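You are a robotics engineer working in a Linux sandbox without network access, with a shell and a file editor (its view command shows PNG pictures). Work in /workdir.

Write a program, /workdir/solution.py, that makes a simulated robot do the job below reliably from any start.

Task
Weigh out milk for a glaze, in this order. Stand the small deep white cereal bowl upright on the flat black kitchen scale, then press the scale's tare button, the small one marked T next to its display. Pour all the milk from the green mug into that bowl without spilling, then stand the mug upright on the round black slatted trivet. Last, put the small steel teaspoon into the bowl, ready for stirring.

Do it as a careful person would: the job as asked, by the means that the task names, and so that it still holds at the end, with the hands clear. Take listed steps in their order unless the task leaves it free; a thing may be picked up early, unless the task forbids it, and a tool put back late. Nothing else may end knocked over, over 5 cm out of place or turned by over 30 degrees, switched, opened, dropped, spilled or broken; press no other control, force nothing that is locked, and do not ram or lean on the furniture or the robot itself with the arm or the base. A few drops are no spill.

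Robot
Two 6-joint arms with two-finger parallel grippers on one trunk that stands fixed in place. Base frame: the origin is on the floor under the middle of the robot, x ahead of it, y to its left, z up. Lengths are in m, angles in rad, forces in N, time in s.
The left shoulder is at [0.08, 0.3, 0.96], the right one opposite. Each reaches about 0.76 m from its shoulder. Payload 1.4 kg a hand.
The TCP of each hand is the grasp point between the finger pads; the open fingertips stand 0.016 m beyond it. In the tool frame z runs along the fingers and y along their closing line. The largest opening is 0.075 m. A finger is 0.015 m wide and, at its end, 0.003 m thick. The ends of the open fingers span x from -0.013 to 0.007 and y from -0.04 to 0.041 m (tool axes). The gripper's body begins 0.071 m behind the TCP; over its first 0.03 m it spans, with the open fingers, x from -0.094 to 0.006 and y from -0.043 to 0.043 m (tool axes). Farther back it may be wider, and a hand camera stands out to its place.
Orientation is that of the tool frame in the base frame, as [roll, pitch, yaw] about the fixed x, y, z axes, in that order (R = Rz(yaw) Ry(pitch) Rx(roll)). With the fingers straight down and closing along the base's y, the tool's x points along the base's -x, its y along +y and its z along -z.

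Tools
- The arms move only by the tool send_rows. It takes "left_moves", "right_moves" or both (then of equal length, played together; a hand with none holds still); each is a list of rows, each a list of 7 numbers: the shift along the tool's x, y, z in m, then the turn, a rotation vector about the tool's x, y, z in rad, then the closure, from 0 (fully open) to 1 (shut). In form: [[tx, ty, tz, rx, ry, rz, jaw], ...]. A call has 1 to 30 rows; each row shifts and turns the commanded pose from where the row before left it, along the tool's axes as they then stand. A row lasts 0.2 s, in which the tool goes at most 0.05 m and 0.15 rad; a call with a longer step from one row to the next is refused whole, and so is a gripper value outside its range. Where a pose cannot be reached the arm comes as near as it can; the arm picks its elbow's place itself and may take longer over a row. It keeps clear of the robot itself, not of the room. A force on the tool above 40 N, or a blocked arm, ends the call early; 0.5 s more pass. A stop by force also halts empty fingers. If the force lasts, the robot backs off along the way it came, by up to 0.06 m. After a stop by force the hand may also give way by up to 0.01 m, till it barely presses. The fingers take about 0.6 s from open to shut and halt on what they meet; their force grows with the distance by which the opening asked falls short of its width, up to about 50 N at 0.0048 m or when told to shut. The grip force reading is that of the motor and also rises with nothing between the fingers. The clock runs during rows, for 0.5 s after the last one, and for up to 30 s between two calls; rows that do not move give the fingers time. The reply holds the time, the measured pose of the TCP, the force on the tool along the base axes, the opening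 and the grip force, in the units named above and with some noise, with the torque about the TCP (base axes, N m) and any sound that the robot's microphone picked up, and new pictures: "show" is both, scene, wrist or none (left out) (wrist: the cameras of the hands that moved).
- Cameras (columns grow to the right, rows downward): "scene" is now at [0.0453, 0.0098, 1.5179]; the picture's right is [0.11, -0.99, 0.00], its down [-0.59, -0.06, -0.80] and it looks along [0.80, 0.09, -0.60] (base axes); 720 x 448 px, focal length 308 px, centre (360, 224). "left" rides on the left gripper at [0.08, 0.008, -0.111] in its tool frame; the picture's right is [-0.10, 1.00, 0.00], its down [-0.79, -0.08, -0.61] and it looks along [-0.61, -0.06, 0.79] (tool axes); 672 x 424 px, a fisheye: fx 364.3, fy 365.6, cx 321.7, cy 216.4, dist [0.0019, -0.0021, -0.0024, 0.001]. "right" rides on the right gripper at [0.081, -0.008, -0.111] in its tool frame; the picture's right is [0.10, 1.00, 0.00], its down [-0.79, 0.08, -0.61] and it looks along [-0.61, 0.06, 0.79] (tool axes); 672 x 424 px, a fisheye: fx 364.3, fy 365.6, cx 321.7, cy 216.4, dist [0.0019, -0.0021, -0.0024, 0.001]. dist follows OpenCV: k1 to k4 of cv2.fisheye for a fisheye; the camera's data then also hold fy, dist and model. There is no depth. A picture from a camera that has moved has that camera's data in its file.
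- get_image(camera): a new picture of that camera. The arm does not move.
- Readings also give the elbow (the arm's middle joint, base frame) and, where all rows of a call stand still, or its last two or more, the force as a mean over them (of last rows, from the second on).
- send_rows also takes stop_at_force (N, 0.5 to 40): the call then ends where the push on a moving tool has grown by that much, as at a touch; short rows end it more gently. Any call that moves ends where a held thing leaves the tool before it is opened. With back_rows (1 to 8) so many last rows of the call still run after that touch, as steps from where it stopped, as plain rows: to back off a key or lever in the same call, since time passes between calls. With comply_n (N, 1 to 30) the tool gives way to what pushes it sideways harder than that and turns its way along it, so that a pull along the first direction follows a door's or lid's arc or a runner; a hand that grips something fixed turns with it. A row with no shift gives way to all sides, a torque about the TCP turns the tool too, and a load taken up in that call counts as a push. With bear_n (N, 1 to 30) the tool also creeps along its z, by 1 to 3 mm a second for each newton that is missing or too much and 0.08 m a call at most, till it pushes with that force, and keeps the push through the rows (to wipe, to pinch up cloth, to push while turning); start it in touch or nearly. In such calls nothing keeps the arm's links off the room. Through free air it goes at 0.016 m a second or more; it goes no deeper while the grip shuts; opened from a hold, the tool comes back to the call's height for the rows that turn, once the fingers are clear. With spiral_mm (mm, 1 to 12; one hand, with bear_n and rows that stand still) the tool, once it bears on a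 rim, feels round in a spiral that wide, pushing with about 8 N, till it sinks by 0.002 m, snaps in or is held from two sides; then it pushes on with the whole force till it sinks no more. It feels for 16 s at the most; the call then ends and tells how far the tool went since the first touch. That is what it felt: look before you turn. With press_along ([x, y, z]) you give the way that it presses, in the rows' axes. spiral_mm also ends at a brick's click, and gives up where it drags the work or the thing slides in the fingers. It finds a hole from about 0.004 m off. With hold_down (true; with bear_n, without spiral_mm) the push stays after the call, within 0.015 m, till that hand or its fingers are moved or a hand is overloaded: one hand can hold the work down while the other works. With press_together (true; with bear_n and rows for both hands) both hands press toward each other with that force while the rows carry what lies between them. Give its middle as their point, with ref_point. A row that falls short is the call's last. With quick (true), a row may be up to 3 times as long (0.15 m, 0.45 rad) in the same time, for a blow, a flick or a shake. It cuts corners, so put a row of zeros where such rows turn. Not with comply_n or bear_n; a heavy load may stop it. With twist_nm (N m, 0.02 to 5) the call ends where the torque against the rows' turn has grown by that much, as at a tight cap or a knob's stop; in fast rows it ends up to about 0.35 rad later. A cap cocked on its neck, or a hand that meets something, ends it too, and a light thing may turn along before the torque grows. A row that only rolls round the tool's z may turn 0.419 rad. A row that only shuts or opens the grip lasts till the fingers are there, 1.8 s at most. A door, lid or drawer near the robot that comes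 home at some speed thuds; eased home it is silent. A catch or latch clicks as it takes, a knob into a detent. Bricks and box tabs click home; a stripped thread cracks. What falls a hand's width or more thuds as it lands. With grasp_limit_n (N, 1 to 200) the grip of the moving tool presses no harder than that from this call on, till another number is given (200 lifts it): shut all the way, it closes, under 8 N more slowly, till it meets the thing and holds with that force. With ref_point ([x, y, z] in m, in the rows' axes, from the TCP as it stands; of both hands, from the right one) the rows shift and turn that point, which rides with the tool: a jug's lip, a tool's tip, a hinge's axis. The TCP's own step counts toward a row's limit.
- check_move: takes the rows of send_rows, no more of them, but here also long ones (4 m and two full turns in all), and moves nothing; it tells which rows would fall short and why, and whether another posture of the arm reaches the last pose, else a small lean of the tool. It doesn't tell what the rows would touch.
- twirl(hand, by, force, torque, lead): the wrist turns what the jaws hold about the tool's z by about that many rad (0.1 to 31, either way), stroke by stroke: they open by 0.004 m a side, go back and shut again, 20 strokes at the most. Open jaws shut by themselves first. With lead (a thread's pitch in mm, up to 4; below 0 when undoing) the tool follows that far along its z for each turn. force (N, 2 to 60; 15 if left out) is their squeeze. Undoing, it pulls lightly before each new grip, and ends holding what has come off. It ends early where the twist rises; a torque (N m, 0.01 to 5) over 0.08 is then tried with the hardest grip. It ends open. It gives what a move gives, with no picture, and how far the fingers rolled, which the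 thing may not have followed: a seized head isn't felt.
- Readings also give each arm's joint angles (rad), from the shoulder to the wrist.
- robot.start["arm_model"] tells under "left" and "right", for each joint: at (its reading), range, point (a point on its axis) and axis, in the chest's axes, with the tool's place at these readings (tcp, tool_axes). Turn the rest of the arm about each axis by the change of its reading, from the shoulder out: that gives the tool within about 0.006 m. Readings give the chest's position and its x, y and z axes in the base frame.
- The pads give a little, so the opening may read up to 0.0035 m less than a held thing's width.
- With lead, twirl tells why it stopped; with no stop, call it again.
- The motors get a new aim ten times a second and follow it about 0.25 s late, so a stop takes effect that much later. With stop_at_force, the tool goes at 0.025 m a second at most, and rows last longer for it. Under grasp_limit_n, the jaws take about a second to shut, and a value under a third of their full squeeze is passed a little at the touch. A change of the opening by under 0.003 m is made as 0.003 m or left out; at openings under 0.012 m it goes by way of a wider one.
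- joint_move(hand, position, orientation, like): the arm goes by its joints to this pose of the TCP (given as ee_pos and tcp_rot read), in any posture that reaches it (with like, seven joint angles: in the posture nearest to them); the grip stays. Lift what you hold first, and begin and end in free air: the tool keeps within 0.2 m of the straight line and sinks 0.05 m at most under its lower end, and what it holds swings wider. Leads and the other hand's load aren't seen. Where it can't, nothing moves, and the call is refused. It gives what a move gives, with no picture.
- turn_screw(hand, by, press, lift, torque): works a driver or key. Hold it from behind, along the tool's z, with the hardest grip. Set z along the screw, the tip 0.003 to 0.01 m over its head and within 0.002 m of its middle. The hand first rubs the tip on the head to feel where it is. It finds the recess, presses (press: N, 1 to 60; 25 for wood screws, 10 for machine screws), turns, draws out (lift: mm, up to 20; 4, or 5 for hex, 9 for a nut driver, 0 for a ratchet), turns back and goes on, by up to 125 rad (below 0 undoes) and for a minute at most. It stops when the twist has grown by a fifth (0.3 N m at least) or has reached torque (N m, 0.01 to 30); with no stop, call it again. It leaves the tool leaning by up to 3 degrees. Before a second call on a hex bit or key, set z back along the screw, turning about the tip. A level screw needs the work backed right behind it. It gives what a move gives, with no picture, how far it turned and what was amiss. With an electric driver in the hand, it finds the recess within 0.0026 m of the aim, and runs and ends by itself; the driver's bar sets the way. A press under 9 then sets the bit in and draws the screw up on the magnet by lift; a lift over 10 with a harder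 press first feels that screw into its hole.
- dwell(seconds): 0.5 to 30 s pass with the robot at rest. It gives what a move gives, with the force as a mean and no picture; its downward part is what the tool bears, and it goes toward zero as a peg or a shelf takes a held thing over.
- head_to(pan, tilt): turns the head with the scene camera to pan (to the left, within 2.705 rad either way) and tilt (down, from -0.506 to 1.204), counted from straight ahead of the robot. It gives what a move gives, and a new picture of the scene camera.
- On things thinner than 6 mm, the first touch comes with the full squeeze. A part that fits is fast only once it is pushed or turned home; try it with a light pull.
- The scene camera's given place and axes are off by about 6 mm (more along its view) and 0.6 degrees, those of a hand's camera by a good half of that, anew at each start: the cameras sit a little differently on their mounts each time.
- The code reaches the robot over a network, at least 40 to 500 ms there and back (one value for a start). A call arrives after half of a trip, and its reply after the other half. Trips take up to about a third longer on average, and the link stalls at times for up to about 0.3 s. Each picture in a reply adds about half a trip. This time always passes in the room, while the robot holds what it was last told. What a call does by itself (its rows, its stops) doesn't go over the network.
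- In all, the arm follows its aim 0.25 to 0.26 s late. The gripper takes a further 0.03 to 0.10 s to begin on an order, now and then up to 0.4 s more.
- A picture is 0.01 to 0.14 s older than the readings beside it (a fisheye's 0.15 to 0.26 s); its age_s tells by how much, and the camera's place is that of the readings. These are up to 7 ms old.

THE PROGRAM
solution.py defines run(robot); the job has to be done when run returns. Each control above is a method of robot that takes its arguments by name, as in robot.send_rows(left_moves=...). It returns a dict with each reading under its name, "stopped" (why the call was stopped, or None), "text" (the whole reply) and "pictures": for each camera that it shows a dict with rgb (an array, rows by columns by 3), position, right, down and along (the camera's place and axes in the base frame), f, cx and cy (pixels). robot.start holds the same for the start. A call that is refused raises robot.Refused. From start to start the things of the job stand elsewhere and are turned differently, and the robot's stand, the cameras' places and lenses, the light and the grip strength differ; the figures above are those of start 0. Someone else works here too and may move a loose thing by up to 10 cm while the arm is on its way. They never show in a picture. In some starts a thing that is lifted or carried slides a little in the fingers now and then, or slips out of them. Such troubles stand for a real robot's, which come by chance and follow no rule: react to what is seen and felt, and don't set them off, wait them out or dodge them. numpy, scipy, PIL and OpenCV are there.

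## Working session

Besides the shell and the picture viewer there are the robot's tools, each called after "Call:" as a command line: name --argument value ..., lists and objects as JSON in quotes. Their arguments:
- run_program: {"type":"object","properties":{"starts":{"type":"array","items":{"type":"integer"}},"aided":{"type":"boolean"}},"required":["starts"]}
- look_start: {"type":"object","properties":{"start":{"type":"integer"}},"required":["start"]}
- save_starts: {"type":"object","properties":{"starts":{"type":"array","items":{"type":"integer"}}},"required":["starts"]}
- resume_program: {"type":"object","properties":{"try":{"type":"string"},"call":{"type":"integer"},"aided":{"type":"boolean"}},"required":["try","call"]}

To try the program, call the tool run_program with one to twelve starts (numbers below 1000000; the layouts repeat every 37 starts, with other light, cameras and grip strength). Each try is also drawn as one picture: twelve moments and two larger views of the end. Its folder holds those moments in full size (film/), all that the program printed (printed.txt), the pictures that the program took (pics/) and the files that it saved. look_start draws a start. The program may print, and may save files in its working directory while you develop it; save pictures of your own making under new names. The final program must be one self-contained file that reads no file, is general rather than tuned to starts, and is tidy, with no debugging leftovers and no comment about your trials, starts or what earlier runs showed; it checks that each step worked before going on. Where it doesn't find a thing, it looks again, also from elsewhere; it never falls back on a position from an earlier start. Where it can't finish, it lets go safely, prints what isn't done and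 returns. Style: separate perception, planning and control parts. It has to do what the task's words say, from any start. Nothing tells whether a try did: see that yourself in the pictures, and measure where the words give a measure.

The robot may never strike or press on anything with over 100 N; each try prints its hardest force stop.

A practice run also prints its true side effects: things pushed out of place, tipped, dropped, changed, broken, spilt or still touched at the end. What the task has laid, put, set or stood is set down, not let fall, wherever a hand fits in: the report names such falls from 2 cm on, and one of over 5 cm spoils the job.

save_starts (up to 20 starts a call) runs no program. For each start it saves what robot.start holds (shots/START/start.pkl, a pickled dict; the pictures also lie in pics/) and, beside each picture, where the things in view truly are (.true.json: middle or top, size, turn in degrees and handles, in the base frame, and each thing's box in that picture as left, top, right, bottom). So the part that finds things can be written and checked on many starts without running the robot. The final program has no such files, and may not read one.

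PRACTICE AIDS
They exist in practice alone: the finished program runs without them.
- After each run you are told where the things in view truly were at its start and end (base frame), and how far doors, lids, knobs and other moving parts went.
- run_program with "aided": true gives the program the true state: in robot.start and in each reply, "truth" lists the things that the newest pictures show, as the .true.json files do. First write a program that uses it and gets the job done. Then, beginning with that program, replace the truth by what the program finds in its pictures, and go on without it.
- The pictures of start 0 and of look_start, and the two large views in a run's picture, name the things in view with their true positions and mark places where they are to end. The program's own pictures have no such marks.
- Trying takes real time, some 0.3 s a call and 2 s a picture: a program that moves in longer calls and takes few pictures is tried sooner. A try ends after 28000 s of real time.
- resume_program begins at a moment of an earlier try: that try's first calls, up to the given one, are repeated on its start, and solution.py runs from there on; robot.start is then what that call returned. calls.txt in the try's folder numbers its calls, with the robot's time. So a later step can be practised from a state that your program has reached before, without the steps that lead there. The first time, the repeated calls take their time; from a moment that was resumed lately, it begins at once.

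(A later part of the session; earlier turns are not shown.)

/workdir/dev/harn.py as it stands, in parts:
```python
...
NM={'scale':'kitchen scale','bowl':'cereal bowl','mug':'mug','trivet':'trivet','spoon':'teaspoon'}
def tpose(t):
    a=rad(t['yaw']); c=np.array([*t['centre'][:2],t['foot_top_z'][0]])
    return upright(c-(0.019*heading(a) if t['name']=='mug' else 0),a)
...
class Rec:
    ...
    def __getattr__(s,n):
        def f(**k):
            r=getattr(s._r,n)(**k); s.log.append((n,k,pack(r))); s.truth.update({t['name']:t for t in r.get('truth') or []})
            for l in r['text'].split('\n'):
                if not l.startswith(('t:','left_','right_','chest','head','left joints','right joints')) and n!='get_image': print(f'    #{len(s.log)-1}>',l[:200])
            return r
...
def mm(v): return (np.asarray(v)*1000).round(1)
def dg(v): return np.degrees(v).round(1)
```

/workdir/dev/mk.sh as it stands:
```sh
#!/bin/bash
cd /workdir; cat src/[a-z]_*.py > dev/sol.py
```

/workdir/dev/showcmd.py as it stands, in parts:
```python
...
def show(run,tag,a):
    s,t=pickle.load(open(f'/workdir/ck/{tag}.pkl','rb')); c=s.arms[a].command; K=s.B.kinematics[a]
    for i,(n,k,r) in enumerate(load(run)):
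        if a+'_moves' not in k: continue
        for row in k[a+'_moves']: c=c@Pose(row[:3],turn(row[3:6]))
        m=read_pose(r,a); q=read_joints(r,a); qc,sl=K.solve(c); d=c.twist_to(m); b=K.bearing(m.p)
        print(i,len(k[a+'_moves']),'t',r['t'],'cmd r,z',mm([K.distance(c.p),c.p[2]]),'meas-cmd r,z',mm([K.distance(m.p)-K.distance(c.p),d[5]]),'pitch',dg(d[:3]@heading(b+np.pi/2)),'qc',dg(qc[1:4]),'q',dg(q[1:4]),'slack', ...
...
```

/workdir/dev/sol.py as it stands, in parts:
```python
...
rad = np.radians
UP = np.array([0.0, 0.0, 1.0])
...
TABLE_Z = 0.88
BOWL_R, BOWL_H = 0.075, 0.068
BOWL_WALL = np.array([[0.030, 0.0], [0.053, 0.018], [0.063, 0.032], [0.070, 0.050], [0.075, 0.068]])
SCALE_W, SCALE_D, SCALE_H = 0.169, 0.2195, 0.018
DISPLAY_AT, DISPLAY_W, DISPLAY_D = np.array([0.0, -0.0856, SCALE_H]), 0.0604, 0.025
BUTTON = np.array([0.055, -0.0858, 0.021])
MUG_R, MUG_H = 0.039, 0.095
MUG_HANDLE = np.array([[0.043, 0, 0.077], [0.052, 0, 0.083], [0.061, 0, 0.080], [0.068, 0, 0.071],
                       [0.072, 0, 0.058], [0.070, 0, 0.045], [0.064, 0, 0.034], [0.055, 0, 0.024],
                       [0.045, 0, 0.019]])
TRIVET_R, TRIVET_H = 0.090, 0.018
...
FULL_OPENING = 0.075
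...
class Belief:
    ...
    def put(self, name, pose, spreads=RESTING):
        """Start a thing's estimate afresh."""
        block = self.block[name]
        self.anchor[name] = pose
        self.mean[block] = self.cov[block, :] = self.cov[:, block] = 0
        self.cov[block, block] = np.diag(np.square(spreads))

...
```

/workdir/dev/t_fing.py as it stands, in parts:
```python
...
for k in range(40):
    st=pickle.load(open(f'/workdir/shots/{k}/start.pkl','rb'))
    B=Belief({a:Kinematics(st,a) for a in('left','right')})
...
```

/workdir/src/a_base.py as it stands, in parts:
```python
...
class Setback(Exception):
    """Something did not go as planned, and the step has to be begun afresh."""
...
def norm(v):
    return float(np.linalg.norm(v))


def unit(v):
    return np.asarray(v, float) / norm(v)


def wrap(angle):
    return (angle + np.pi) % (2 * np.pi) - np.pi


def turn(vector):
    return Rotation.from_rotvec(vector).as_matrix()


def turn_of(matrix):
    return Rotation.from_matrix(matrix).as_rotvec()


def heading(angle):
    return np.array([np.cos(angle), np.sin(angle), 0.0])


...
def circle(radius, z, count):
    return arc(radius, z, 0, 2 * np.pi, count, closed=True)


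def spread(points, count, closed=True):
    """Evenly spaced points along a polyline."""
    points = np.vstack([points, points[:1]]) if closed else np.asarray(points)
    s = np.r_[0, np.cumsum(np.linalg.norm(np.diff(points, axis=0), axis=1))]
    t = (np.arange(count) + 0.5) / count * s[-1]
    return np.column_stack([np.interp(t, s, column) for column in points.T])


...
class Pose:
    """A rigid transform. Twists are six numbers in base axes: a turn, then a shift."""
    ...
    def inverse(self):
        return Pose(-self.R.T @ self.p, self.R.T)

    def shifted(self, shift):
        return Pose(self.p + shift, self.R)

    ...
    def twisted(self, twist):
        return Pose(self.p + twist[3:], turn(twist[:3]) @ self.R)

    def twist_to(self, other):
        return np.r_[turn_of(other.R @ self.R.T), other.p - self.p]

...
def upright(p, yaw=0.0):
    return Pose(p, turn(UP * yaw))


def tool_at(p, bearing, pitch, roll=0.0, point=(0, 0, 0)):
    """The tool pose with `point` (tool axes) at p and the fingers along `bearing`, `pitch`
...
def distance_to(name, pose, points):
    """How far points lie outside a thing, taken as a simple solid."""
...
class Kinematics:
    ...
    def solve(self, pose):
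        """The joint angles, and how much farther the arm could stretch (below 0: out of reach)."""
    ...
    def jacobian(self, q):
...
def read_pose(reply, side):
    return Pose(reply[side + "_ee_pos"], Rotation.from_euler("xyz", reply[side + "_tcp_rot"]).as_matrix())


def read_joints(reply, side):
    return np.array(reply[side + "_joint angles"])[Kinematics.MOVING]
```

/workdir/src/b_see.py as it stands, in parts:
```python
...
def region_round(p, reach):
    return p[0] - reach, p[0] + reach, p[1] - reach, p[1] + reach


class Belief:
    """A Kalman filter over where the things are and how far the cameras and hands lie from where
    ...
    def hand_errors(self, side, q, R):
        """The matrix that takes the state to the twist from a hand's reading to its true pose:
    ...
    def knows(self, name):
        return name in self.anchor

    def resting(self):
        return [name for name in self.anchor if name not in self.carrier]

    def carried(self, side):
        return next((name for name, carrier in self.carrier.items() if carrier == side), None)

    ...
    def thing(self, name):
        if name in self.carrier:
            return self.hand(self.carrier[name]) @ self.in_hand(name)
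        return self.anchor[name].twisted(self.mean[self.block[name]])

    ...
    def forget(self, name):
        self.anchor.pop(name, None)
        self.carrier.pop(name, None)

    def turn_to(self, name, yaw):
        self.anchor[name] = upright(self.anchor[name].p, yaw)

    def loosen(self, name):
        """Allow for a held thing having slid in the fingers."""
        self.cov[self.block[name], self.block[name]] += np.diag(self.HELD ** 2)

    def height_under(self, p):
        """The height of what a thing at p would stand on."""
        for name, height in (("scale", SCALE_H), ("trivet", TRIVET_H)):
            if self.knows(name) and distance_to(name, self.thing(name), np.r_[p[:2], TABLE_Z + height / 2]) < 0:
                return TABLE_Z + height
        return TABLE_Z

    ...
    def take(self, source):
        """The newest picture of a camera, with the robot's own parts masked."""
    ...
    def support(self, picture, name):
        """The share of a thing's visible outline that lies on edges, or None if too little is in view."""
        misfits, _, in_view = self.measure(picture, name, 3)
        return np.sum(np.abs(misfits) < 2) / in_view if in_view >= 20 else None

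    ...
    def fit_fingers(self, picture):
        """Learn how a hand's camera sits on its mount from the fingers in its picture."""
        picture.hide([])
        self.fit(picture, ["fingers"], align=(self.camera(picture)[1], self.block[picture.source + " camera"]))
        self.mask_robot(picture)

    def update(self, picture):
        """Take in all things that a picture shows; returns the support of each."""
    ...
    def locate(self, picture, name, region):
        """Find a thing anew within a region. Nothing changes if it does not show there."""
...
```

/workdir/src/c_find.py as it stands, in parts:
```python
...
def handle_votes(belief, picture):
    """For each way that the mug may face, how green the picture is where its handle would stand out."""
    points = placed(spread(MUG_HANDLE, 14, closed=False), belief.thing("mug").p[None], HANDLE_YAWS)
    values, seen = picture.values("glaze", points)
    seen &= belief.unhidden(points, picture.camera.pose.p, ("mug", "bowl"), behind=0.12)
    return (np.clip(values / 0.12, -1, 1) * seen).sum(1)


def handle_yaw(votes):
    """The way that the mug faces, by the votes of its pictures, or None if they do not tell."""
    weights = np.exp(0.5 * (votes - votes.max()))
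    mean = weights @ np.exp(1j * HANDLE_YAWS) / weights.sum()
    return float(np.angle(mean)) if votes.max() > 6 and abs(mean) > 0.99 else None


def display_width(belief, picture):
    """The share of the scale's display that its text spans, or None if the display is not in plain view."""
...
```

```bash
cd /workdir
cat > src/d_plan.py <<'E'


# ======================================================================================
# Planning
# ======================================================================================

def hand_spheres(opening):
    """Spheres (x, y, z, radius in tool axes) that outline a hand."""
    finger = np.array([[-0.003, 0.002, 0.013, 0.004], [-0.001, 0.003, 0.0, 0.004], [-0.017, 0.003, 0.0, 0.004],
                       [-0.003, 0.007, -0.02, 0.007], [-0.028, 0.006, -0.02, 0.007],
                       [-0.008, 0.013, -0.052, 0.013], [-0.044, 0.012, -0.052, 0.013]]) + [0, opening / 2, 0, 0]
    body = [[x, y, -0.086, 0.015] for x in (-0.08, -0.044, -0.008) for y in (-0.035, 0.0, 0.035)]
    camera = [[0.087, 0, -0.119, 0.019], [0.05, 0, -0.117, 0.01]]
    wrist = [[-0.044, 0, z, 0.038] for z in (-0.13, -0.17, -0.2)]
    return np.vstack([finger, finger * [1, -1, 1, 1], body, camera, wrist])


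def thing_spheres(name, pose, swell=0.0):
    """Spheres that outline a thing at a pose."""
    if name == "spoon":
        return np.column_stack([pose @ (SPOON * [1, 0, 1]), SPOON[:, 1] + swell])
    rings = BOWL_WALL if name == "bowl" else [(MUG_R, z) for z in np.linspace(0, MUG_H, 9)]
    points = pose @ np.vstack([circle(radius, z, 16) for radius, z in rings])
    return np.column_stack([points, np.full(len(points), swell)])


def stood_off(pose, share=1.0):
    """The pose from which the fingers come in to a grasp, or that share of the way to it."""
    return pose.shifted(share * (0.012 * UP - 0.042 * pose.R[:, 2]))


class Planner:
    """Tells which poses one arm can take, how much room the hand has there, and how it gets there."""

    def __init__(self, side, belief):
        self.side, self.belief, self.kinematics = side, belief, belief.kinematics[side]

    def pose_at(self, q):
        read = self.kinematics.pose(q)
        return read.twisted(self.belief.hand_errors(self.side, q, read.R) @ self.belief.mean)

    def joints(self, pose):
        """The motor angles that truly put the hand at this pose, and the stretch that is left."""
        q, slack = self.kinematics.solve(pose)
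        for _ in range(2 if slack > -0.04 else 0):
            error = self.belief.hand_errors(self.side, q, pose.R) @ self.belief.mean
            q, slack = self.kinematics.solve(pose.twisted(-error))
        return q, slack

    def margin(self, pose):
        """About how far the pose lies inside the arm's range (m)."""
        q, slack = self.joints(pose)
        return min(slack, 0.15 * (self.kinematics.room(q) - 0.03))

    def pulled_in(self, pose, slack=0.003):
        """The pose, drawn level toward the shoulder as far as the arm's length asks."""
        for _ in range(4):
            missing = slack - self.joints(pose)[1]
            if missing < 1e-4:
                break
            pose = pose.shifted(-missing * heading(self.kinematics.bearing(pose @ self.kinematics.wrist)))
        return pose

    def gaps(self, points, ignore=()):
        """How far points lie from the table and from the things on it."""
        gaps = np.ones(points.shape[:-1]) if "table" in ignore else points[..., 2] - TABLE_Z
        for name in self.belief.resting():
            for part in {name, "handle" if name == "mug" else name} - set(ignore):
                gaps = np.minimum(gaps, distance_to(part, self.belief.thing(name), points))
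        return gaps

    def clearance(self, pose, spheres, ignore=()):
        return float(np.min(self.gaps(pose @ spheres[:, :3], ignore) - spheres[:, 3]))

    def route(self, start, goal, opening, level=False):
        """Poses by way of which the hand and its load get to the goal clear of everything: along
        straight lines where the load has to stay level, else by the joints."""
        spheres, load = hand_spheres(opening), self.belief.carried(self.side)
        if load:
            spheres = np.vstack([spheres, thing_spheres(load, self.belief.in_hand(load))])
        wanted = 0.018 if level else 0.03
        ends = [(pose.p, self.clearance(pose, spheres) - 0.003) for pose in (start, goal)]

        def spare(a, b):
            qa, qb = self.joints(a)[0], self.joints(b)[0]
            poses = [a.toward(b, s) if level else self.pose_at(qa + s * (qb - qa)) for s in np.linspace(0, 1, 14)[1:]]
            return min(self.clearance(pose, spheres) - min(wanted, *(gap + 0.1 * norm(pose.p - p) for p, gap in ends))
                       for pose in poses)

        best = (-np.inf, None)
        lifts = (0.0, 0.02, 0.045, 0.07, 0.11) if level else (0.0, 0.04, 0.08, 0.13)
        for first, last in sorted(product(lifts, lifts), key=sum):
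            stops = [self.pulled_in(pose.shifted(lift * UP)) for pose, lift in ((start, first), (goal, last)) if lift]
            stops.append(self.pulled_in(goal))
            best = max(best, (min(map(spare, [start] + stops, stops)), stops), key=lambda route: route[0])
            if best[0] >= 0:
                break
        return best[1]

    def parking(self):
        sign = self.kinematics.sign
        return tool_at(self.kinematics.base + [0.24, 0.1 * sign, 0.1], 0.3 * sign, rad(62))

    def viewpoint(self, target, pitch, swing=0.0, roll=0.0):
        """A free pose near the one asked for, from which the hand's camera looks at the target."""
        bearing = self.kinematics.bearing(target)
        for share, distance, lower in product((1.0, 0.6, 0.0), np.arange(0.14, 0.3, 0.02), rad([0, 8, 16])):
            pose = tool_at(target, bearing + share * swing, pitch - lower, roll, point=(0, 0, distance))
            if self.margin(pose) > 0.015 and self.clearance(pose, hand_spheres(FULL_OPENING)) > 0.04:
                return pose
        raise Setback("there is no free place to look from")


def first_fitting(candidates, margin_of, wanted, what):
    """The first candidate with the margin that is wanted, else the one with the widest margin."""
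    best = (0.0, None)
    for candidate in candidates:
        best = max(best, (margin_of(candidate), candidate), key=lambda pair: pair[0])
        if best[0] >= wanted:
            break
    if best[1] is None:
        raise Setback(f"there is no way to {what}")
    return best[1]


def plan_set_down(plan, name, spot):
    """The way that a held thing is to face when it is stood on a spot."""
    now, in_hand = plan.belief.thing(name), plan.belief.in_hand(name)
    kept = now.yaw + plan.kinematics.bearing(spot) - plan.kinematics.bearing(now.p)

    def margin_of(yaw):
        pose = upright(spot, yaw) @ in_hand.inverse()
        return min(plan.margin(pose) + 0.01, plan.clearance(pose, hand_spheres(0.045)))

    return first_fitting(kept + rad(sorted(range(-90, 91, 6), key=abs)), margin_of, 0.018, f"set the {name} down")


# ---- the bowl and the scale

BOWL_OPENING = 0.036
PRESS_POINT = np.array([-0.004, -0.003, 0.017])


def bowl_spot(belief):
    """The middle of the scale's plate, or a little nearer to the arm that pours where that is far."""
    spot, arm = belief.thing("scale") @ [0, 0.008, SCALE_H], belief.kinematics["right"]
    return spot - np.clip(arm.distance(spot) - 0.74, 0, 0.028) * heading(arm.bearing(spot))


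def rim_pinch(around, lean, flare=rad(18), depth=0.027, wall=0.004):
    """The pose, in the bowl's frame, that pinches its wall at an angle round it, leaning along the rim."""
    out = heading(around)
    down, along = -np.sin(flare) * out - np.cos(flare) * UP, np.sign(lean) * np.cross(UP, out)
    cos, sin = np.cos(lean), abs(np.sin(lean))
    x, z = sin * down - cos * along, cos * down + sin * along
    R = np.column_stack([x, np.cross(z, x), z])
    chord = depth * sin / cos + 0.015 * cos
    radius = (BOWL_R + np.sqrt((BOWL_R - wall) ** 2 - (chord / 2) ** 2)) / 2
    corner = BOWL_H * UP + radius * out + depth * down + (depth * sin / cos - chord / 2) * along
    return Pose(corner - R @ [0.003, 0, 0.017], R)


def plan_bowl_grasp(plan, spot):
    """The most upright pinch, in the bowl's frame, with which the arm also reaches the spot."""
    bowl = plan.belief.thing("bowl")
    bearing = plan.kinematics.bearing(bowl.p)
    placed_at = upright(spot, bowl.yaw + plan.kinematics.bearing(spot) - bearing)
    choices = product((10, 20, 30, 40, 50, 58), (0, 20, 35, 50, 65, 80), (1, -1))
    grasps = (rim_pinch(bearing - bowl.yaw + np.pi + sign * rad(aside), sign * rad(lean)) for lean, aside, sign in choices)

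    def margin_of(grasp):
        poses = bowl @ grasp, placed_at @ grasp, placed_at.shifted(0.02 * UP) @ grasp
        room = min(plan.clearance(pose, hand_spheres(BOWL_OPENING), ["bowl"]) for pose in poses[:2])
        return min(room - 0.005, *map(plan.margin, poses))

    return first_fitting(grasps, margin_of, 0.008, "carry the bowl to the scale")


def plan_press(plan):
    """The pose, in the scale's frame, at which the shut fingers just touch the tare button."""
    scale = plan.belief.thing("scale")
    button = scale @ BUTTON
    choices = product((0, -15, 15, -30, 30), (-80, 80, -50, 50), (50, 58, 42, 34))
    poses = (tool_at(button, plan.kinematics.bearing(button) + rad(swing), rad(pitch), rad(roll), PRESS_POINT)
             for swing, roll, pitch in choices)

    def margin_of(pose):
        room = plan.clearance(pose, hand_spheres(0.0), ["scale", "table"])
        return min(room, plan.margin(pose.shifted(0.03 * UP)) + 0.005)

    return scale.inverse() @ first_fitting(poses, margin_of, 0.018, "reach the tare button")


# ---- the mug

HANDLE_OPENING = 0.045
HANDLE_PITCHES = rad([30, 25, 35, 21])


def handle_grasp(pitch):
    """The pose, in the mug's frame, that takes it by the handle."""
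    return tool_at(np.array([0.064, 0, 0.09 - 0.046 * pitch]), np.pi, pitch)


def body_pinch(bearing, pitch, depth):
    """The pose, in the mug's frame, that pinches its body. The mug is a little wider than the
    fingers open, so their tips stop `depth` short of its axis."""
    return tool_at(0.085 * UP - depth * heading(bearing), bearing, pitch, point=(-0.011, 0, 0.017))


def fits_at_mug(plan, pose, opening):
    """Whether the hand can take a pose at the mug, and come in to it."""
    return plan.margin(pose) > 0.005 and plan.margin(plan.pulled_in(stood_off(pose), 0.006)) > 0.005 and all(
        plan.clearance(p, hand_spheres(opening), ["mug", "handle"]) > 0.009 for p in (pose, stood_off(pose)))


def plan_handle_grasp(plan, mug, pitches):
    """A grasp by the handle for the mug at this pose, or None."""
    if np.cos(mug.yaw - plan.kinematics.bearing(mug.p)) > -0.3:
        return None
    return next((grasp for grasp in map(handle_grasp, pitches) if fits_at_mug(plan, mug @ grasp, HANDLE_OPENING)), None)


def mug_places(plan):
    """Free places near the mug that lie amid the other things, and so on the table."""
    belief, mug = plan.belief, plan.belief.thing("mug")
    feet = [belief.thing(name) @ circle(radius, 0, 12) for name, radius in
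            (("scale", SCALE_W / 2), ("trivet", TRIVET_R), ("mug", MUG_R), ("spoon", 0.015)) if name in belief.resting()]
    hull = cv2.convexHull(np.vstack(feet)[:, :2].astype(np.float32))
    out = heading(plan.kinematics.bearing(mug.p))
    places = [mug.p - back * out + aside * np.cross(UP, out)
              for back, aside in product(np.arange(0, 0.16, 0.025), np.arange(-0.075, 0.08, 0.025))]

    def free(place):
        way = mug.p + np.linspace(0, 1, 9)[:, None] * (place - mug.p) + 0.012 * UP
        gaps = plan.gaps(way, ["mug", "handle", "table"]) - MUG_R
        inside = cv2.pointPolygonTest(hull, place[:2].tolist(), True)
        return gaps.min() >= min(gaps[0] - 0.001, 0.012) and gaps[-1] > 0.012 and inside > MUG_R

    return [mug.p] + [place for place in places if norm(place - mug.p) > 0.001 and free(place)]


def plan_mug_turn(plan, pitches, depth):
    """The next pinch (in the mug's frame) and the pose to slide the mug to with it, on the shortest
    way to a mug whose handle can be taken. Angles are counted in steps from the handle."""
    mug, count, ahead = plan.belief.thing("mug"), 36, 8
    step, steps = 2 * np.pi / count, np.arange(count)

    def pinchable(place, pitch):
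        facing = [k for k in steps if np.cos(mug.yaw + k * step - plan.kinematics.bearing(place)) > 0.2]
        pose = upright(place, mug.yaw)
        return [k for k in facing if fits_at_mug(plan, pose @ body_pinch(k * step, pitch, depth), FULL_OPENING)]

    def effort_left(place, pinches):
        """For each turn of the mug, the number of pinches that it would still need at this place."""
        fits = np.array([plan_handle_grasp(plan, upright(place, mug.yaw + k * step), pitches) is not None for k in steps])
        effort = np.where(fits, 0.2 * sum(~np.roll(fits, shift) for shift in (-2, -1, 1, 2)), np.inf)
        for _, a, b in product(range(3), pinches, pinches):
            clear_of_handle = np.abs(wrap((steps - a) * step)) < (ahead + 0.5) * step
            effort = np.where(clear_of_handle, np.minimum(effort, 1 + np.roll(effort, a - b)), effort)
        return effort

    def slides_freely(option):
        _, pinch, goal = option
        handle = np.column_stack([MUG_HANDLE[1:-1], np.full(len(MUG_HANDLE) - 2, 0.007)])
        return all(fits_at_mug(plan, pose @ pinch, FULL_OPENING)
                   and plan.clearance(pose, handle, ["mug", "handle", "table"]) > 0.004
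                   for pose in (mug.toward(goal, share) for share in np.linspace(0, 1, 7)[1:]))

    places, options = mug_places(plan), []
    for pitch in rad([22, 17, 13]):
        picks = [a for a in pinchable(mug.p, pitch) if abs(wrap(a * step)) < (ahead + 0.5) * step]
        for place in places if picks else []:
            puts = pinchable(place, pitch)
            effort = effort_left(place, puts)
            for a, b in product(picks, puts):
                turned = wrap((b - a) * step)
                cost = effort[(b - a) % count] + 1.5 * norm(place - mug.p) + 0.05 * abs(turned) - 4 * pitch
                if np.isfinite(cost) and (turned or place is not places[0]):
                    options.append((cost, body_pinch(a * step, pitch, depth), upright(place, mug.yaw + turned)))
        best = next(filter(slides_freely, sorted(options, key=lambda option: option[0])), None)
        if best:
            return best[1:]
    raise Setback("there is no way to turn the mug's handle toward the hand")


class Pour:
    """A way to tip the mug to the left over the bowl. The lip moves in over the rim as the mug
    tips, and stays as low as the room between mug and bowl allows."""

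    TOP = rad(116)
    TILTS, BACK = rad([0, 20, 40, 70, 116]), [0.105, 0.07, 0.045, 0.035, 0.015]
    HEIGHTS = np.arange(0.02, 0.13, 0.004)

    def __init__(self, plan, in_hand):
        self.plan, self.in_hand = plan, in_hand
        self.margin, self.short, self.lip, self.ways = -np.inf, 0.0, 0.0, (0.0, 0.0)
        for short in (0.0, 0.01, 0.02, 0.03):
            for lip in rad([-90, -80, -100, -70, -110, -60]):
                margins, ways = zip(*(self.best_way(tilt, short, lip) for tilt in (rad(45), self.TOP)))
                if min(margins) > self.margin + 0.001:
                    self.margin, self.short, self.lip, self.ways = min(margins), short, lip, ways
            if self.margin > 0.008:
                break

    def best_way(self, tilt, short, lip):
        """The margin of reach at one tilt, and the direction of pouring that gives it."""
        return max((min(self.plan.margin(self.pose_for(tilt, short, lip, way)), 0.015) - 0.002 * abs(way - np.pi / 2), way)
                   for way in rad(np.arange(45, 136, 15)))

    def pose_for(self, tilt, short, lip, way):
        bowl = self.plan.belief.thing("bowl")
        bearing = self.plan.kinematics.bearing(bowl.p)
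        toward = heading(bearing + way)
        R = turn(np.cross(UP, toward) * tilt) @ turn(UP * (bearing + way - lip))
        at = bowl.p + BOWL_H * UP - np.interp(tilt, self.TILTS, self.BACK) * toward - short * heading(bearing)
        pose = Pose(at - R @ (MUG_R * heading(lip) + MUG_H * UP), R) @ self.in_hand.inverse()
        spheres = np.vstack([hand_spheres(0.014), thing_spheres("mug", self.in_hand, 0.006)])
        points = pose @ spheres[:, :3] + self.HEIGHTS[:, None, None] * UP
        room = np.min(self.plan.gaps(points, ["mug", "handle", "spoon"]) - spheres[:, 3], axis=1)
        return pose.shifted(np.interp(0.012, np.maximum.accumulate(room), self.HEIGHTS) * UP)

    def pose(self, tilt):
        """The hand's pose at a tilt, for the mug as it now sits in the fingers."""
        self.in_hand = self.plan.belief.in_hand("mug")
        return self.pose_for(tilt, self.short, self.lip, np.interp(tilt, [rad(45), self.TOP], self.ways))


def pouring_pitches(plan):
    """The pitches of the grasp by the handle with which the arm reaches over the bowl best."""
    margins = np.array([Pour(plan, handle_grasp(pitch).inverse()).margin for pitch in HANDLE_PITCHES])
    if margins.max() < -0.005:
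        raise Setback("the bowl is out of reach for pouring")
    return HANDLE_PITCHES[margins >= min(0.005, margins.max() - 0.003)]


# ---- the spoon

SPOON_OPENING = 0.032
SPOON_RELEASE = 0.022


def plan_spoon_grasp(plan):
    """The pose, in the spoon's frame, that has the fingertips on the table at either side of its handle."""
    spoon = plan.belief.thing("spoon")
    choices = sorted(product((20, 12, 28), range(-24, 25, 4), range(-16, 17, 4)),
                     key=lambda c: abs(c[0] - 20) + abs(c[1]) + 0.7 * abs(c[2]))
    turns = (turn(UP * rad(skew)) @ turn([rad(aside), 0, 0]) @ turn([0, -rad(lean), 0]) @ np.diag([1, -1, -1])
             for lean, aside, skew in choices)
    grasps = (Pose([-0.032, 0, 0] - R @ [-0.005, 0, 0.015], R) for R in turns)

    def margin_of(grasp):
        room = plan.clearance(spoon @ grasp, hand_spheres(SPOON_OPENING), ["spoon", "table"])
        return min(room, plan.margin(spoon @ grasp), plan.margin((spoon @ grasp).shifted(0.03 * UP)) + 0.003)

    return first_fitting(grasps, margin_of, 0.008, "take the spoon")


def plan_spoon_rest(plan):
    """The pose, from the bowl's foot, at which the held spoon lies as flat in the bowl as the fingers allow."""
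    bowl, in_hand = plan.belief.thing("bowl"), plan.belief.in_hand("spoon")
    bearing, shaft = plan.kinematics.bearing(bowl.p), spread(SPOON * [1, 0, 1], 40, closed=False)
    rim, options = bowl @ circle(BOWL_R, BOWL_H, 90), []
    for swing, pitch, roll in product(range(-45, 46, 15), range(0, 50, 8), range(-105, 106, 5)):
        pose = tool_at(bowl.p + 0.016 * UP, bearing + rad(swing), rad(pitch), rad(roll), in_hand @ shaft[-1])
        along = (pose @ in_hand).R[:, 0]
        slope = np.arcsin(-along[2])
        for past in (0.015, 0.005, -0.005, -0.015) if rad(34) < slope < rad(60) else ():
            options.append((slope - 4 * past + 0.1 * abs(rad(swing)), pose.shifted(past * unit(along * [1, 1, 0]))))

    def margin_of(pose):
        off_rim = np.linalg.norm((pose @ in_hand @ shaft)[:, None] - rim, axis=-1).min()
        room = min(plan.clearance(pose, hand_spheres(SPOON_RELEASE)), off_rim)
        return room if room < 0.005 else min(room, plan.margin(pose), plan.margin(pose.shifted(0.05 * UP)) + 0.01)

    poses = (pose for _, pose in sorted(options, key=lambda option: option[0]))
    return bowl.inverse() @ first_fitting(poses, margin_of, 0.009, "lay the spoon into the bowl")
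E
cat > src/e_ctl.py <<'E'


# ======================================================================================
# Control
# ======================================================================================

class Link:
    """The robot, with its newest readings and the sounds heard so far."""

    def __init__(self, robot):
        self.robot, self.reply, self.sounds = robot, robot.start, []

    def call(self, tool, **arguments):
        try:
            reply = getattr(self.robot, tool)(**arguments)
        except self.robot.Refused as refusal:
            raise Setback(f"{tool} was refused: {refusal}") from refusal
        self.sounds.append(reply.get("heard") or "")
        self.reply = {**self.reply, **reply}
        return self.reply


class Arm:
    """Moves one hand through true poses. The joints are soft and stick, so the command leads the
    aim by the friction, by the sag under a load, and by whatever else the readings show."""

    FRICTION = rad([0.15, 0.8, 0.65, 0.5, 0.33, 0.33])
    SOFTNESS = 1 / np.array([80, 80, 80, 10, 10, 10])
    ROW_TIME = 0.2

    def __init__(self, side, link, belief):
        self.side, self.link, self.belief = side, link, belief
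        self.plan = Planner(side, belief)
        self.kinematics = self.plan.kinematics
        self.closure, self.parked = 0.0, False
        self.weight, self.weight_at = 0.0, np.zeros(3)
        self.restart(read_pose(link.reply, side))

    def restart(self, command):
        self.command = command
        self.aim = self.kinematics.solve(command)[0]
        self.lead, self.bias = np.zeros(6), np.zeros(6)

    @property
    def opening(self):
        return self.link.reply[self.side + "_opening"]

    @property
    def pose(self):
        """Where the hand truly is."""
        return self.belief.hand(self.side)

    @property
    def aimed(self):
        """Where the hand is meant to be."""
        return self.plan.pose_at(self.aim)

    def sag(self, q):
        """How far the joints give for each newton that the hand carries."""
        lever = self.kinematics.pose(q).R @ self.weight_at
        return self.SOFTNESS * (self.kinematics.jacobian(q).T @ np.r_[np.cross(lever, -UP), -UP])

    def weigh(self):
        """The load on the hand, reckoned from how far the joints hang from their aim."""
        sag = self.sag(self.aim)
        hang = read_joints(self.link.reply, self.side) - self.aim
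        trust = sag / self.FRICTION ** 2
        return self.weight + (hang - self.bias) @ trust / (sag @ trust)

    def rows_through(self, path, weight=None):
        """Rows along a path of joint angles, over which the load made up for changes to `weight`."""
        rows = []
        weights = np.linspace(self.weight, self.weight if weight is None else weight, len(path) + 1)[1:]
        for q, self.weight in zip(path, weights):
            self.lead = np.clip(self.lead + 3 * (q - self.aim), -self.FRICTION, self.FRICTION)
            self.bias *= np.exp(-norm(q - self.aim) / 0.5)
            self.aim = q
            motors = q + self.lead + self.bias - self.weight * self.sag(q)
            motors[2] = max(motors[2], self.kinematics.straight + 0.1)
            motors = np.clip(motors, *(self.kinematics.limits + [0.01, -0.01]).T)
            origin, goal = self.command, self.kinematics.pose(motors)
            twist = origin.twist_to(goal)
            count = 1 + int(max(norm(twist[:3]) / 0.145, norm(twist[3:]) / 0.048))
            for k in range(1, count + 1):
                target = origin.toward(goal, k / count)
                step = self.command.inverse() @ target
                rows.append([*step.p.tolist(), *turn_of(step.R).tolist(), self.closure])
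                self.command = target
        return rows

    def send(self, rows, **options):
        try:
            for first in range(0, len(rows), 30):
                reply = self.link.call("send_rows", **{self.side + "_moves": rows[first:first + 30]}, **options)
                if reply["stopped"]:
                    raise Setback(f"the {self.side} hand was stopped: {reply['stopped']}")
        except Setback:
            self.restart(read_pose(self.link.reply, self.side))
            raise

    def follow(self, pose_at, speed, turn_rate, in_joints=False, weight=None):
        """Follow a path, given as a function of the share done, with a gentle start and end."""
        as_pose = self.kinematics.pose if in_joints else (lambda pose: pose)
        probes = [as_pose(pose_at(share)) for share in np.linspace(0, 1, 9)]
        twists = np.array([a.twist_to(b) for a, b in zip(probes, probes[1:])])
        seconds = max(np.linalg.norm(twists[:, 3:], axis=1).sum() / speed,
                      np.linalg.norm(twists[:, :3], axis=1).sum() / turn_rate,
                      0.0 if weight is None else abs(weight - self.weight) / 2.5)
        count = int(np.ceil(seconds / self.ROW_TIME)) + 1
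        pace = np.minimum(np.minimum(np.arange(count) + 0.7, np.arange(count)[::-1] + 0.7), 3.0)
        path = [pose_at(share) for share in np.cumsum(pace) / pace.sum()]
        if not in_joints:
            path = [self.plan.joints(self.plan.pulled_in(pose))[0] for pose in path]
        self.parked = False
        self.send(self.rows_through(path, weight))

    def line(self, goal, speed=0.07, turn_rate=0.4, weight=None):
        origin = self.aimed
        self.follow(lambda share: origin.toward(goal, share), speed, turn_rate, weight=weight)

    def travel(self, goal, speed=0.17):
        """Go to a pose by the joints, round whatever stands in the way."""
        for stop in self.plan.route(self.aimed, goal, self.opening):
            origin, target = self.aim, self.plan.joints(stop)[0]
            self.follow(lambda share: origin + share * (target - origin), speed, 3.3 * speed, in_joints=True)

    def carry(self, goal):
        """Go to a pose along straight lines, which keep the load level."""
        for stop in self.plan.route(self.aimed, goal, self.opening, level=True):
            self.line(stop)

    def settle(self, goal, tolerance=0.002, tries=2):
        """Creep until the readings put the hand at the goal."""
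        goal = self.plan.pulled_in(goal)
        for _ in range(tries):
            twist = self.pose.twist_to(goal)
            if norm(twist[3:]) < tolerance and norm(twist[:3]) < 10 * tolerance:
                break
            target = self.plan.joints(goal)[0]
            J = self.kinematics.jacobian(target) * np.array([0.15] * 3 + [1.0] * 3)[:, None]
            error = np.linalg.solve(J.T @ J + 0.015 ** 2 * np.eye(6), J.T @ np.r_[0.15 * twist[:3], twist[3:]])
            reverse = (error * self.lead < 0) & (np.abs(error) > 0.003)
            self.bias += np.clip(error - (target - self.aim), -0.03, 0.03)
            self.lead = np.where(reverse, -0.4 * self.lead, self.lead)
            self.send(self.rows_through([target]))

    def bear(self, weight, at=None):
        """Where the hand is, take up a load that acts at a point; below 0 the hand presses down."""
        if at is not None:
            self.weight_at = self.aimed.inverse() @ at
        self.line(self.aimed, weight=weight)

    def grip(self, opening, force=200):
        self.closure = float(np.clip(1 - opening / FULL_OPENING, 0, 1))
        self.send([[0.0] * 6 + [self.closure]] * 2, grasp_limit_n=force)

    def park(self):
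        """Go out of the way, and command that pose outright, so that rows again start from a known one."""
        if self.parked:
            return
        self.travel(self.plan.parking())
        pose = self.kinematics.pose(self.aim)
        self.link.call("joint_move", hand=self.side, position=pose.p.tolist(),
                       orientation=Rotation.from_matrix(pose.R).as_euler("xyz").tolist())
        self.restart(pose)
        self.parked = True
E
cat > src/f_job.py <<'E'


# ======================================================================================
# The job
# ======================================================================================

class Job:
    """The steps of the job. Each starts from what is seen and held, so it can be begun afresh."""

    TRIES = 6
    WORKPLACE = (0.42, 0.95, -0.55, 0.65)
    HEAD_POSES = ((0.05, 0.78), (0.35, 0.66), (-0.25, 0.66))
    OPENING = {"bowl": BOWL_OPENING, "mug": HANDLE_OPENING, "spoon": SPOON_OPENING}
    HELD_BETWEEN = {"bowl": (0.003, 0.018), "mug": (0.007, 0.02), "spoon": (0.0025, 0.016)}
    ZERO_WIDTH = 0.5

    def __init__(self, robot):
        self.link = Link(robot)
        self.belief = Belief(self.link)
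        self.left, self.right = self.arms = [Arm(side, self.link, self.belief) for side in SIDES]
        self.taken_from = {}
        self.pinch_depth = 0.009

    # ---- looking

    def snap(self, source):
        self.link.call("get_image", camera=source)
        return self.belief.take(source)

    def outlooks(self):
        """Pictures of the table from one place after another."""
        for pan, tilt in self.HEAD_POSES:
            self.link.call("head_to", pan=pan, tilt=tilt)
            yield self.belief.take("scene")
        self.link.call("head_to", pan=self.HEAD_POSES[0][0], tilt=self.HEAD_POSES[0][1])
        for arm in self.arms:
            if not self.belief.carried(arm.side):
                arm.travel(tool_at(arm.kinematics.base + [0.36, -0.13 * arm.kinematics.sign, 0.17], 0.0, rad(70)))
                yield self.snap(arm.side)
                arm.park()

    def survey(self, *needed):
        """Look over the table until the things that are needed have been seen. Whatever has been
        moved is searched for near its last place first."""
        belief, seen = self.belief, set(self.belief.carrier)
        for picture in self.outlooks():
            supports = belief.update(picture)
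            for name in (*OUTLINED, "spoon"):
                if name in seen or (supports.get(name) or 0) >= belief.SUPPORTED:
                    seen.add(name)
                elif name in needed or supports.get(name) is not None:
                    near = [region_round(belief.thing(name).p, 0.14)] if belief.knows(name) else []
                    if any(belief.locate(picture, name, region) for region in near + [self.WORKPLACE]):
                        seen.add(name)
            if seen.issuperset(needed):
                return
        raise Setback("cannot find the " + " and the ".join(sorted(set(needed) - seen)))

    def look(self, arm, *needed, fingers=False):
        """Correct the belief by a picture from the hand, and by one from the head if it holds something."""
        load = self.belief.carried(arm.side)
        if load:
            self.check_hold(arm)
            self.belief.loosen(load)
        picture = self.snap(arm.side)
        if fingers:
            self.belief.fit_fingers(picture)
        supports = [self.belief.update(picture)]
        if load:
            supports.append(self.belief.update(self.snap("scene")))
        for name in needed:
            shown = [support[name] for support in supports if support[name] is not None]
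            if shown and max(shown) < self.belief.SUPPORTED:
                raise Setback(f"the {name} is not where it was")
        return picture

    def view(self, arm, name, pitch, swing=0, roll=0, point=(0, 0, 0)):
        """Look at a point of a thing from close by (angles in degrees)."""
        arm.travel(arm.plan.viewpoint(self.belief.thing(name) @ point, rad(pitch), rad(swing), rad(roll)))
        return self.look(arm, name, fingers=True)

    def scale_shows_zero(self):
        for pitch, swing in ((68, 0), (60, -20), (60, 20)):
            width = display_width(self.belief, self.view(self.left, "scale", pitch, swing, point=DISPLAY_AT))
            if width is not None:
                return width < self.ZERO_WIDTH
        raise Setback("cannot read the scale's display")

    def find_handle(self, arm):
        """Look at the mug from several sides until it is plain where its handle points."""
        votes = 0
        for count, swing in enumerate((40, -40, 0, 65, -65)):
            votes = votes + handle_votes(self.belief, self.view(arm, "mug", 62, swing, point=(0, 0, 0.04)))
            if count and handle_yaw(votes) is not None:
                return self.belief.turn_to("mug", handle_yaw(votes))
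        raise Setback("cannot see the mug's handle")

    def stands_on(self, name, base, within):
        offset = self.belief.thing(name).p - self.belief.thing(base).p
        return name not in self.belief.carrier and norm(offset[:2]) < within and offset[2] > 0.01

    # ---- handling

    def holds(self, arm):
        load = self.belief.carried(arm.side)
        return load is not None and self.HELD_BETWEEN[load][0] < arm.opening < self.HELD_BETWEEN[load][1]

    def check_hold(self, arm):
        if not self.holds(arm):
            raise Setback(f"the {self.belief.carried(arm.side)} is not in the fingers")

    def reach_for(self, arm, name, grasp, opening):
        """Bring the open fingers round a thing, by a grasp that is given in the thing's frame."""
        def goal(share):
            return stood_off(self.belief.thing(name) @ grasp, share)

        arm.grip(opening)
        arm.travel(goal(1.0))
        arm.settle(goal(1.0), 0.004, 1)
        self.look(arm, name)
        arm.line(goal(0.22), speed=0.04)
        arm.settle(goal(0.22))
        self.look(arm, name)
        arm.line(goal(0.0), speed=0.015)
        arm.settle(goal(0.0), 0.0015)

    def lift(self, arm, name, weight):
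        """Shut the fingers on a thing and raise it a little."""
        self.taken_from[name] = pose = self.belief.thing(name)
        arm.grip(0.0)
        self.belief.put(name, pose, arm.side)
        self.check_hold(arm)
        arm.bear(weight, at=pose.p + 0.04 * UP)
        arm.line(arm.aimed.shifted(0.03 * UP), speed=0.03)
        for _ in range(2 if weight else 0):
            arm.bear(arm.weigh())
        self.check_hold(arm)

    def set_down(self, arm, name, spot, *base):
        """Stand the held thing on a spot, which is given as a function of the belief."""
        self.look(arm, *base)
        yaw = plan_set_down(arm.plan, name, spot())

        def goal(height):
            return upright(spot() + height * UP, yaw) @ self.belief.in_hand(name).inverse()

        arm.carry(goal(0.02))
        self.look(arm, *base)
        arm.line(goal(0.008), speed=0.03)
        arm.line(goal(-0.003), speed=0.015)
        self.let_go(arm, self.OPENING[name])
        self.withdraw(arm)

    def let_go(self, arm, opening):
        """Hand the load over to what lies under it, and open the fingers."""
        load = self.belief.carried(arm.side)
        if load:
            pose = self.belief.thing(load)
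            self.belief.put(load, upright(np.r_[pose.p[:2], self.belief.height_under(pose.p)], pose.yaw))
        if arm.weight:
            arm.bear(0.0)
        arm.grip(opening)

    def withdraw(self, arm):
        arm.line(stood_off(arm.aimed), speed=0.04)
        arm.park()
        arm.grip(FULL_OPENING)

    def turn_mug(self, arm, pitches):
        """Pinch the mug's body and turn it on the table, with most of its weight taken off."""
        pinch, goal = plan_mug_turn(arm.plan, pitches, self.pinch_depth)
        self.reach_for(arm, "mug", pinch, FULL_OPENING)
        mug, hand = self.belief.thing("mug"), arm.aimed
        try:
            arm.grip(0.066, force=40)
            if arm.opening < 0.0738:
                raise Setback("the pinch on the mug is too shallow")
            arm.bear(2.2, at=mug.p + 0.04 * UP)
            arm.follow(lambda share: mug.toward(goal, share) @ mug.inverse() @ hand, 0.035, 0.28)
        except Setback:
            self.pinch_depth = max(self.pinch_depth - 0.002, 0.003)
            raise
        self.belief.put("mug", goal)
        self.let_go(arm, FULL_OPENING)
        arm.line(stood_off(arm.aimed), speed=0.03)

    def take_mug(self, pitches):
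        """Take the mug by its handle, after turning it as often as that asks."""
        arm = self.right
        for _ in range(6):
            self.find_handle(arm)
            grasp = plan_handle_grasp(arm.plan, self.belief.thing("mug"), pitches)
            if grasp:
                self.reach_for(arm, "mug", grasp, HANDLE_OPENING)
                return self.lift(arm, "mug", 3.5)
            self.turn_mug(arm, pitches)
        raise Setback("the mug's handle does not come round")

    # ---- the steps

    def stand_bowl(self):
        arm = self.left
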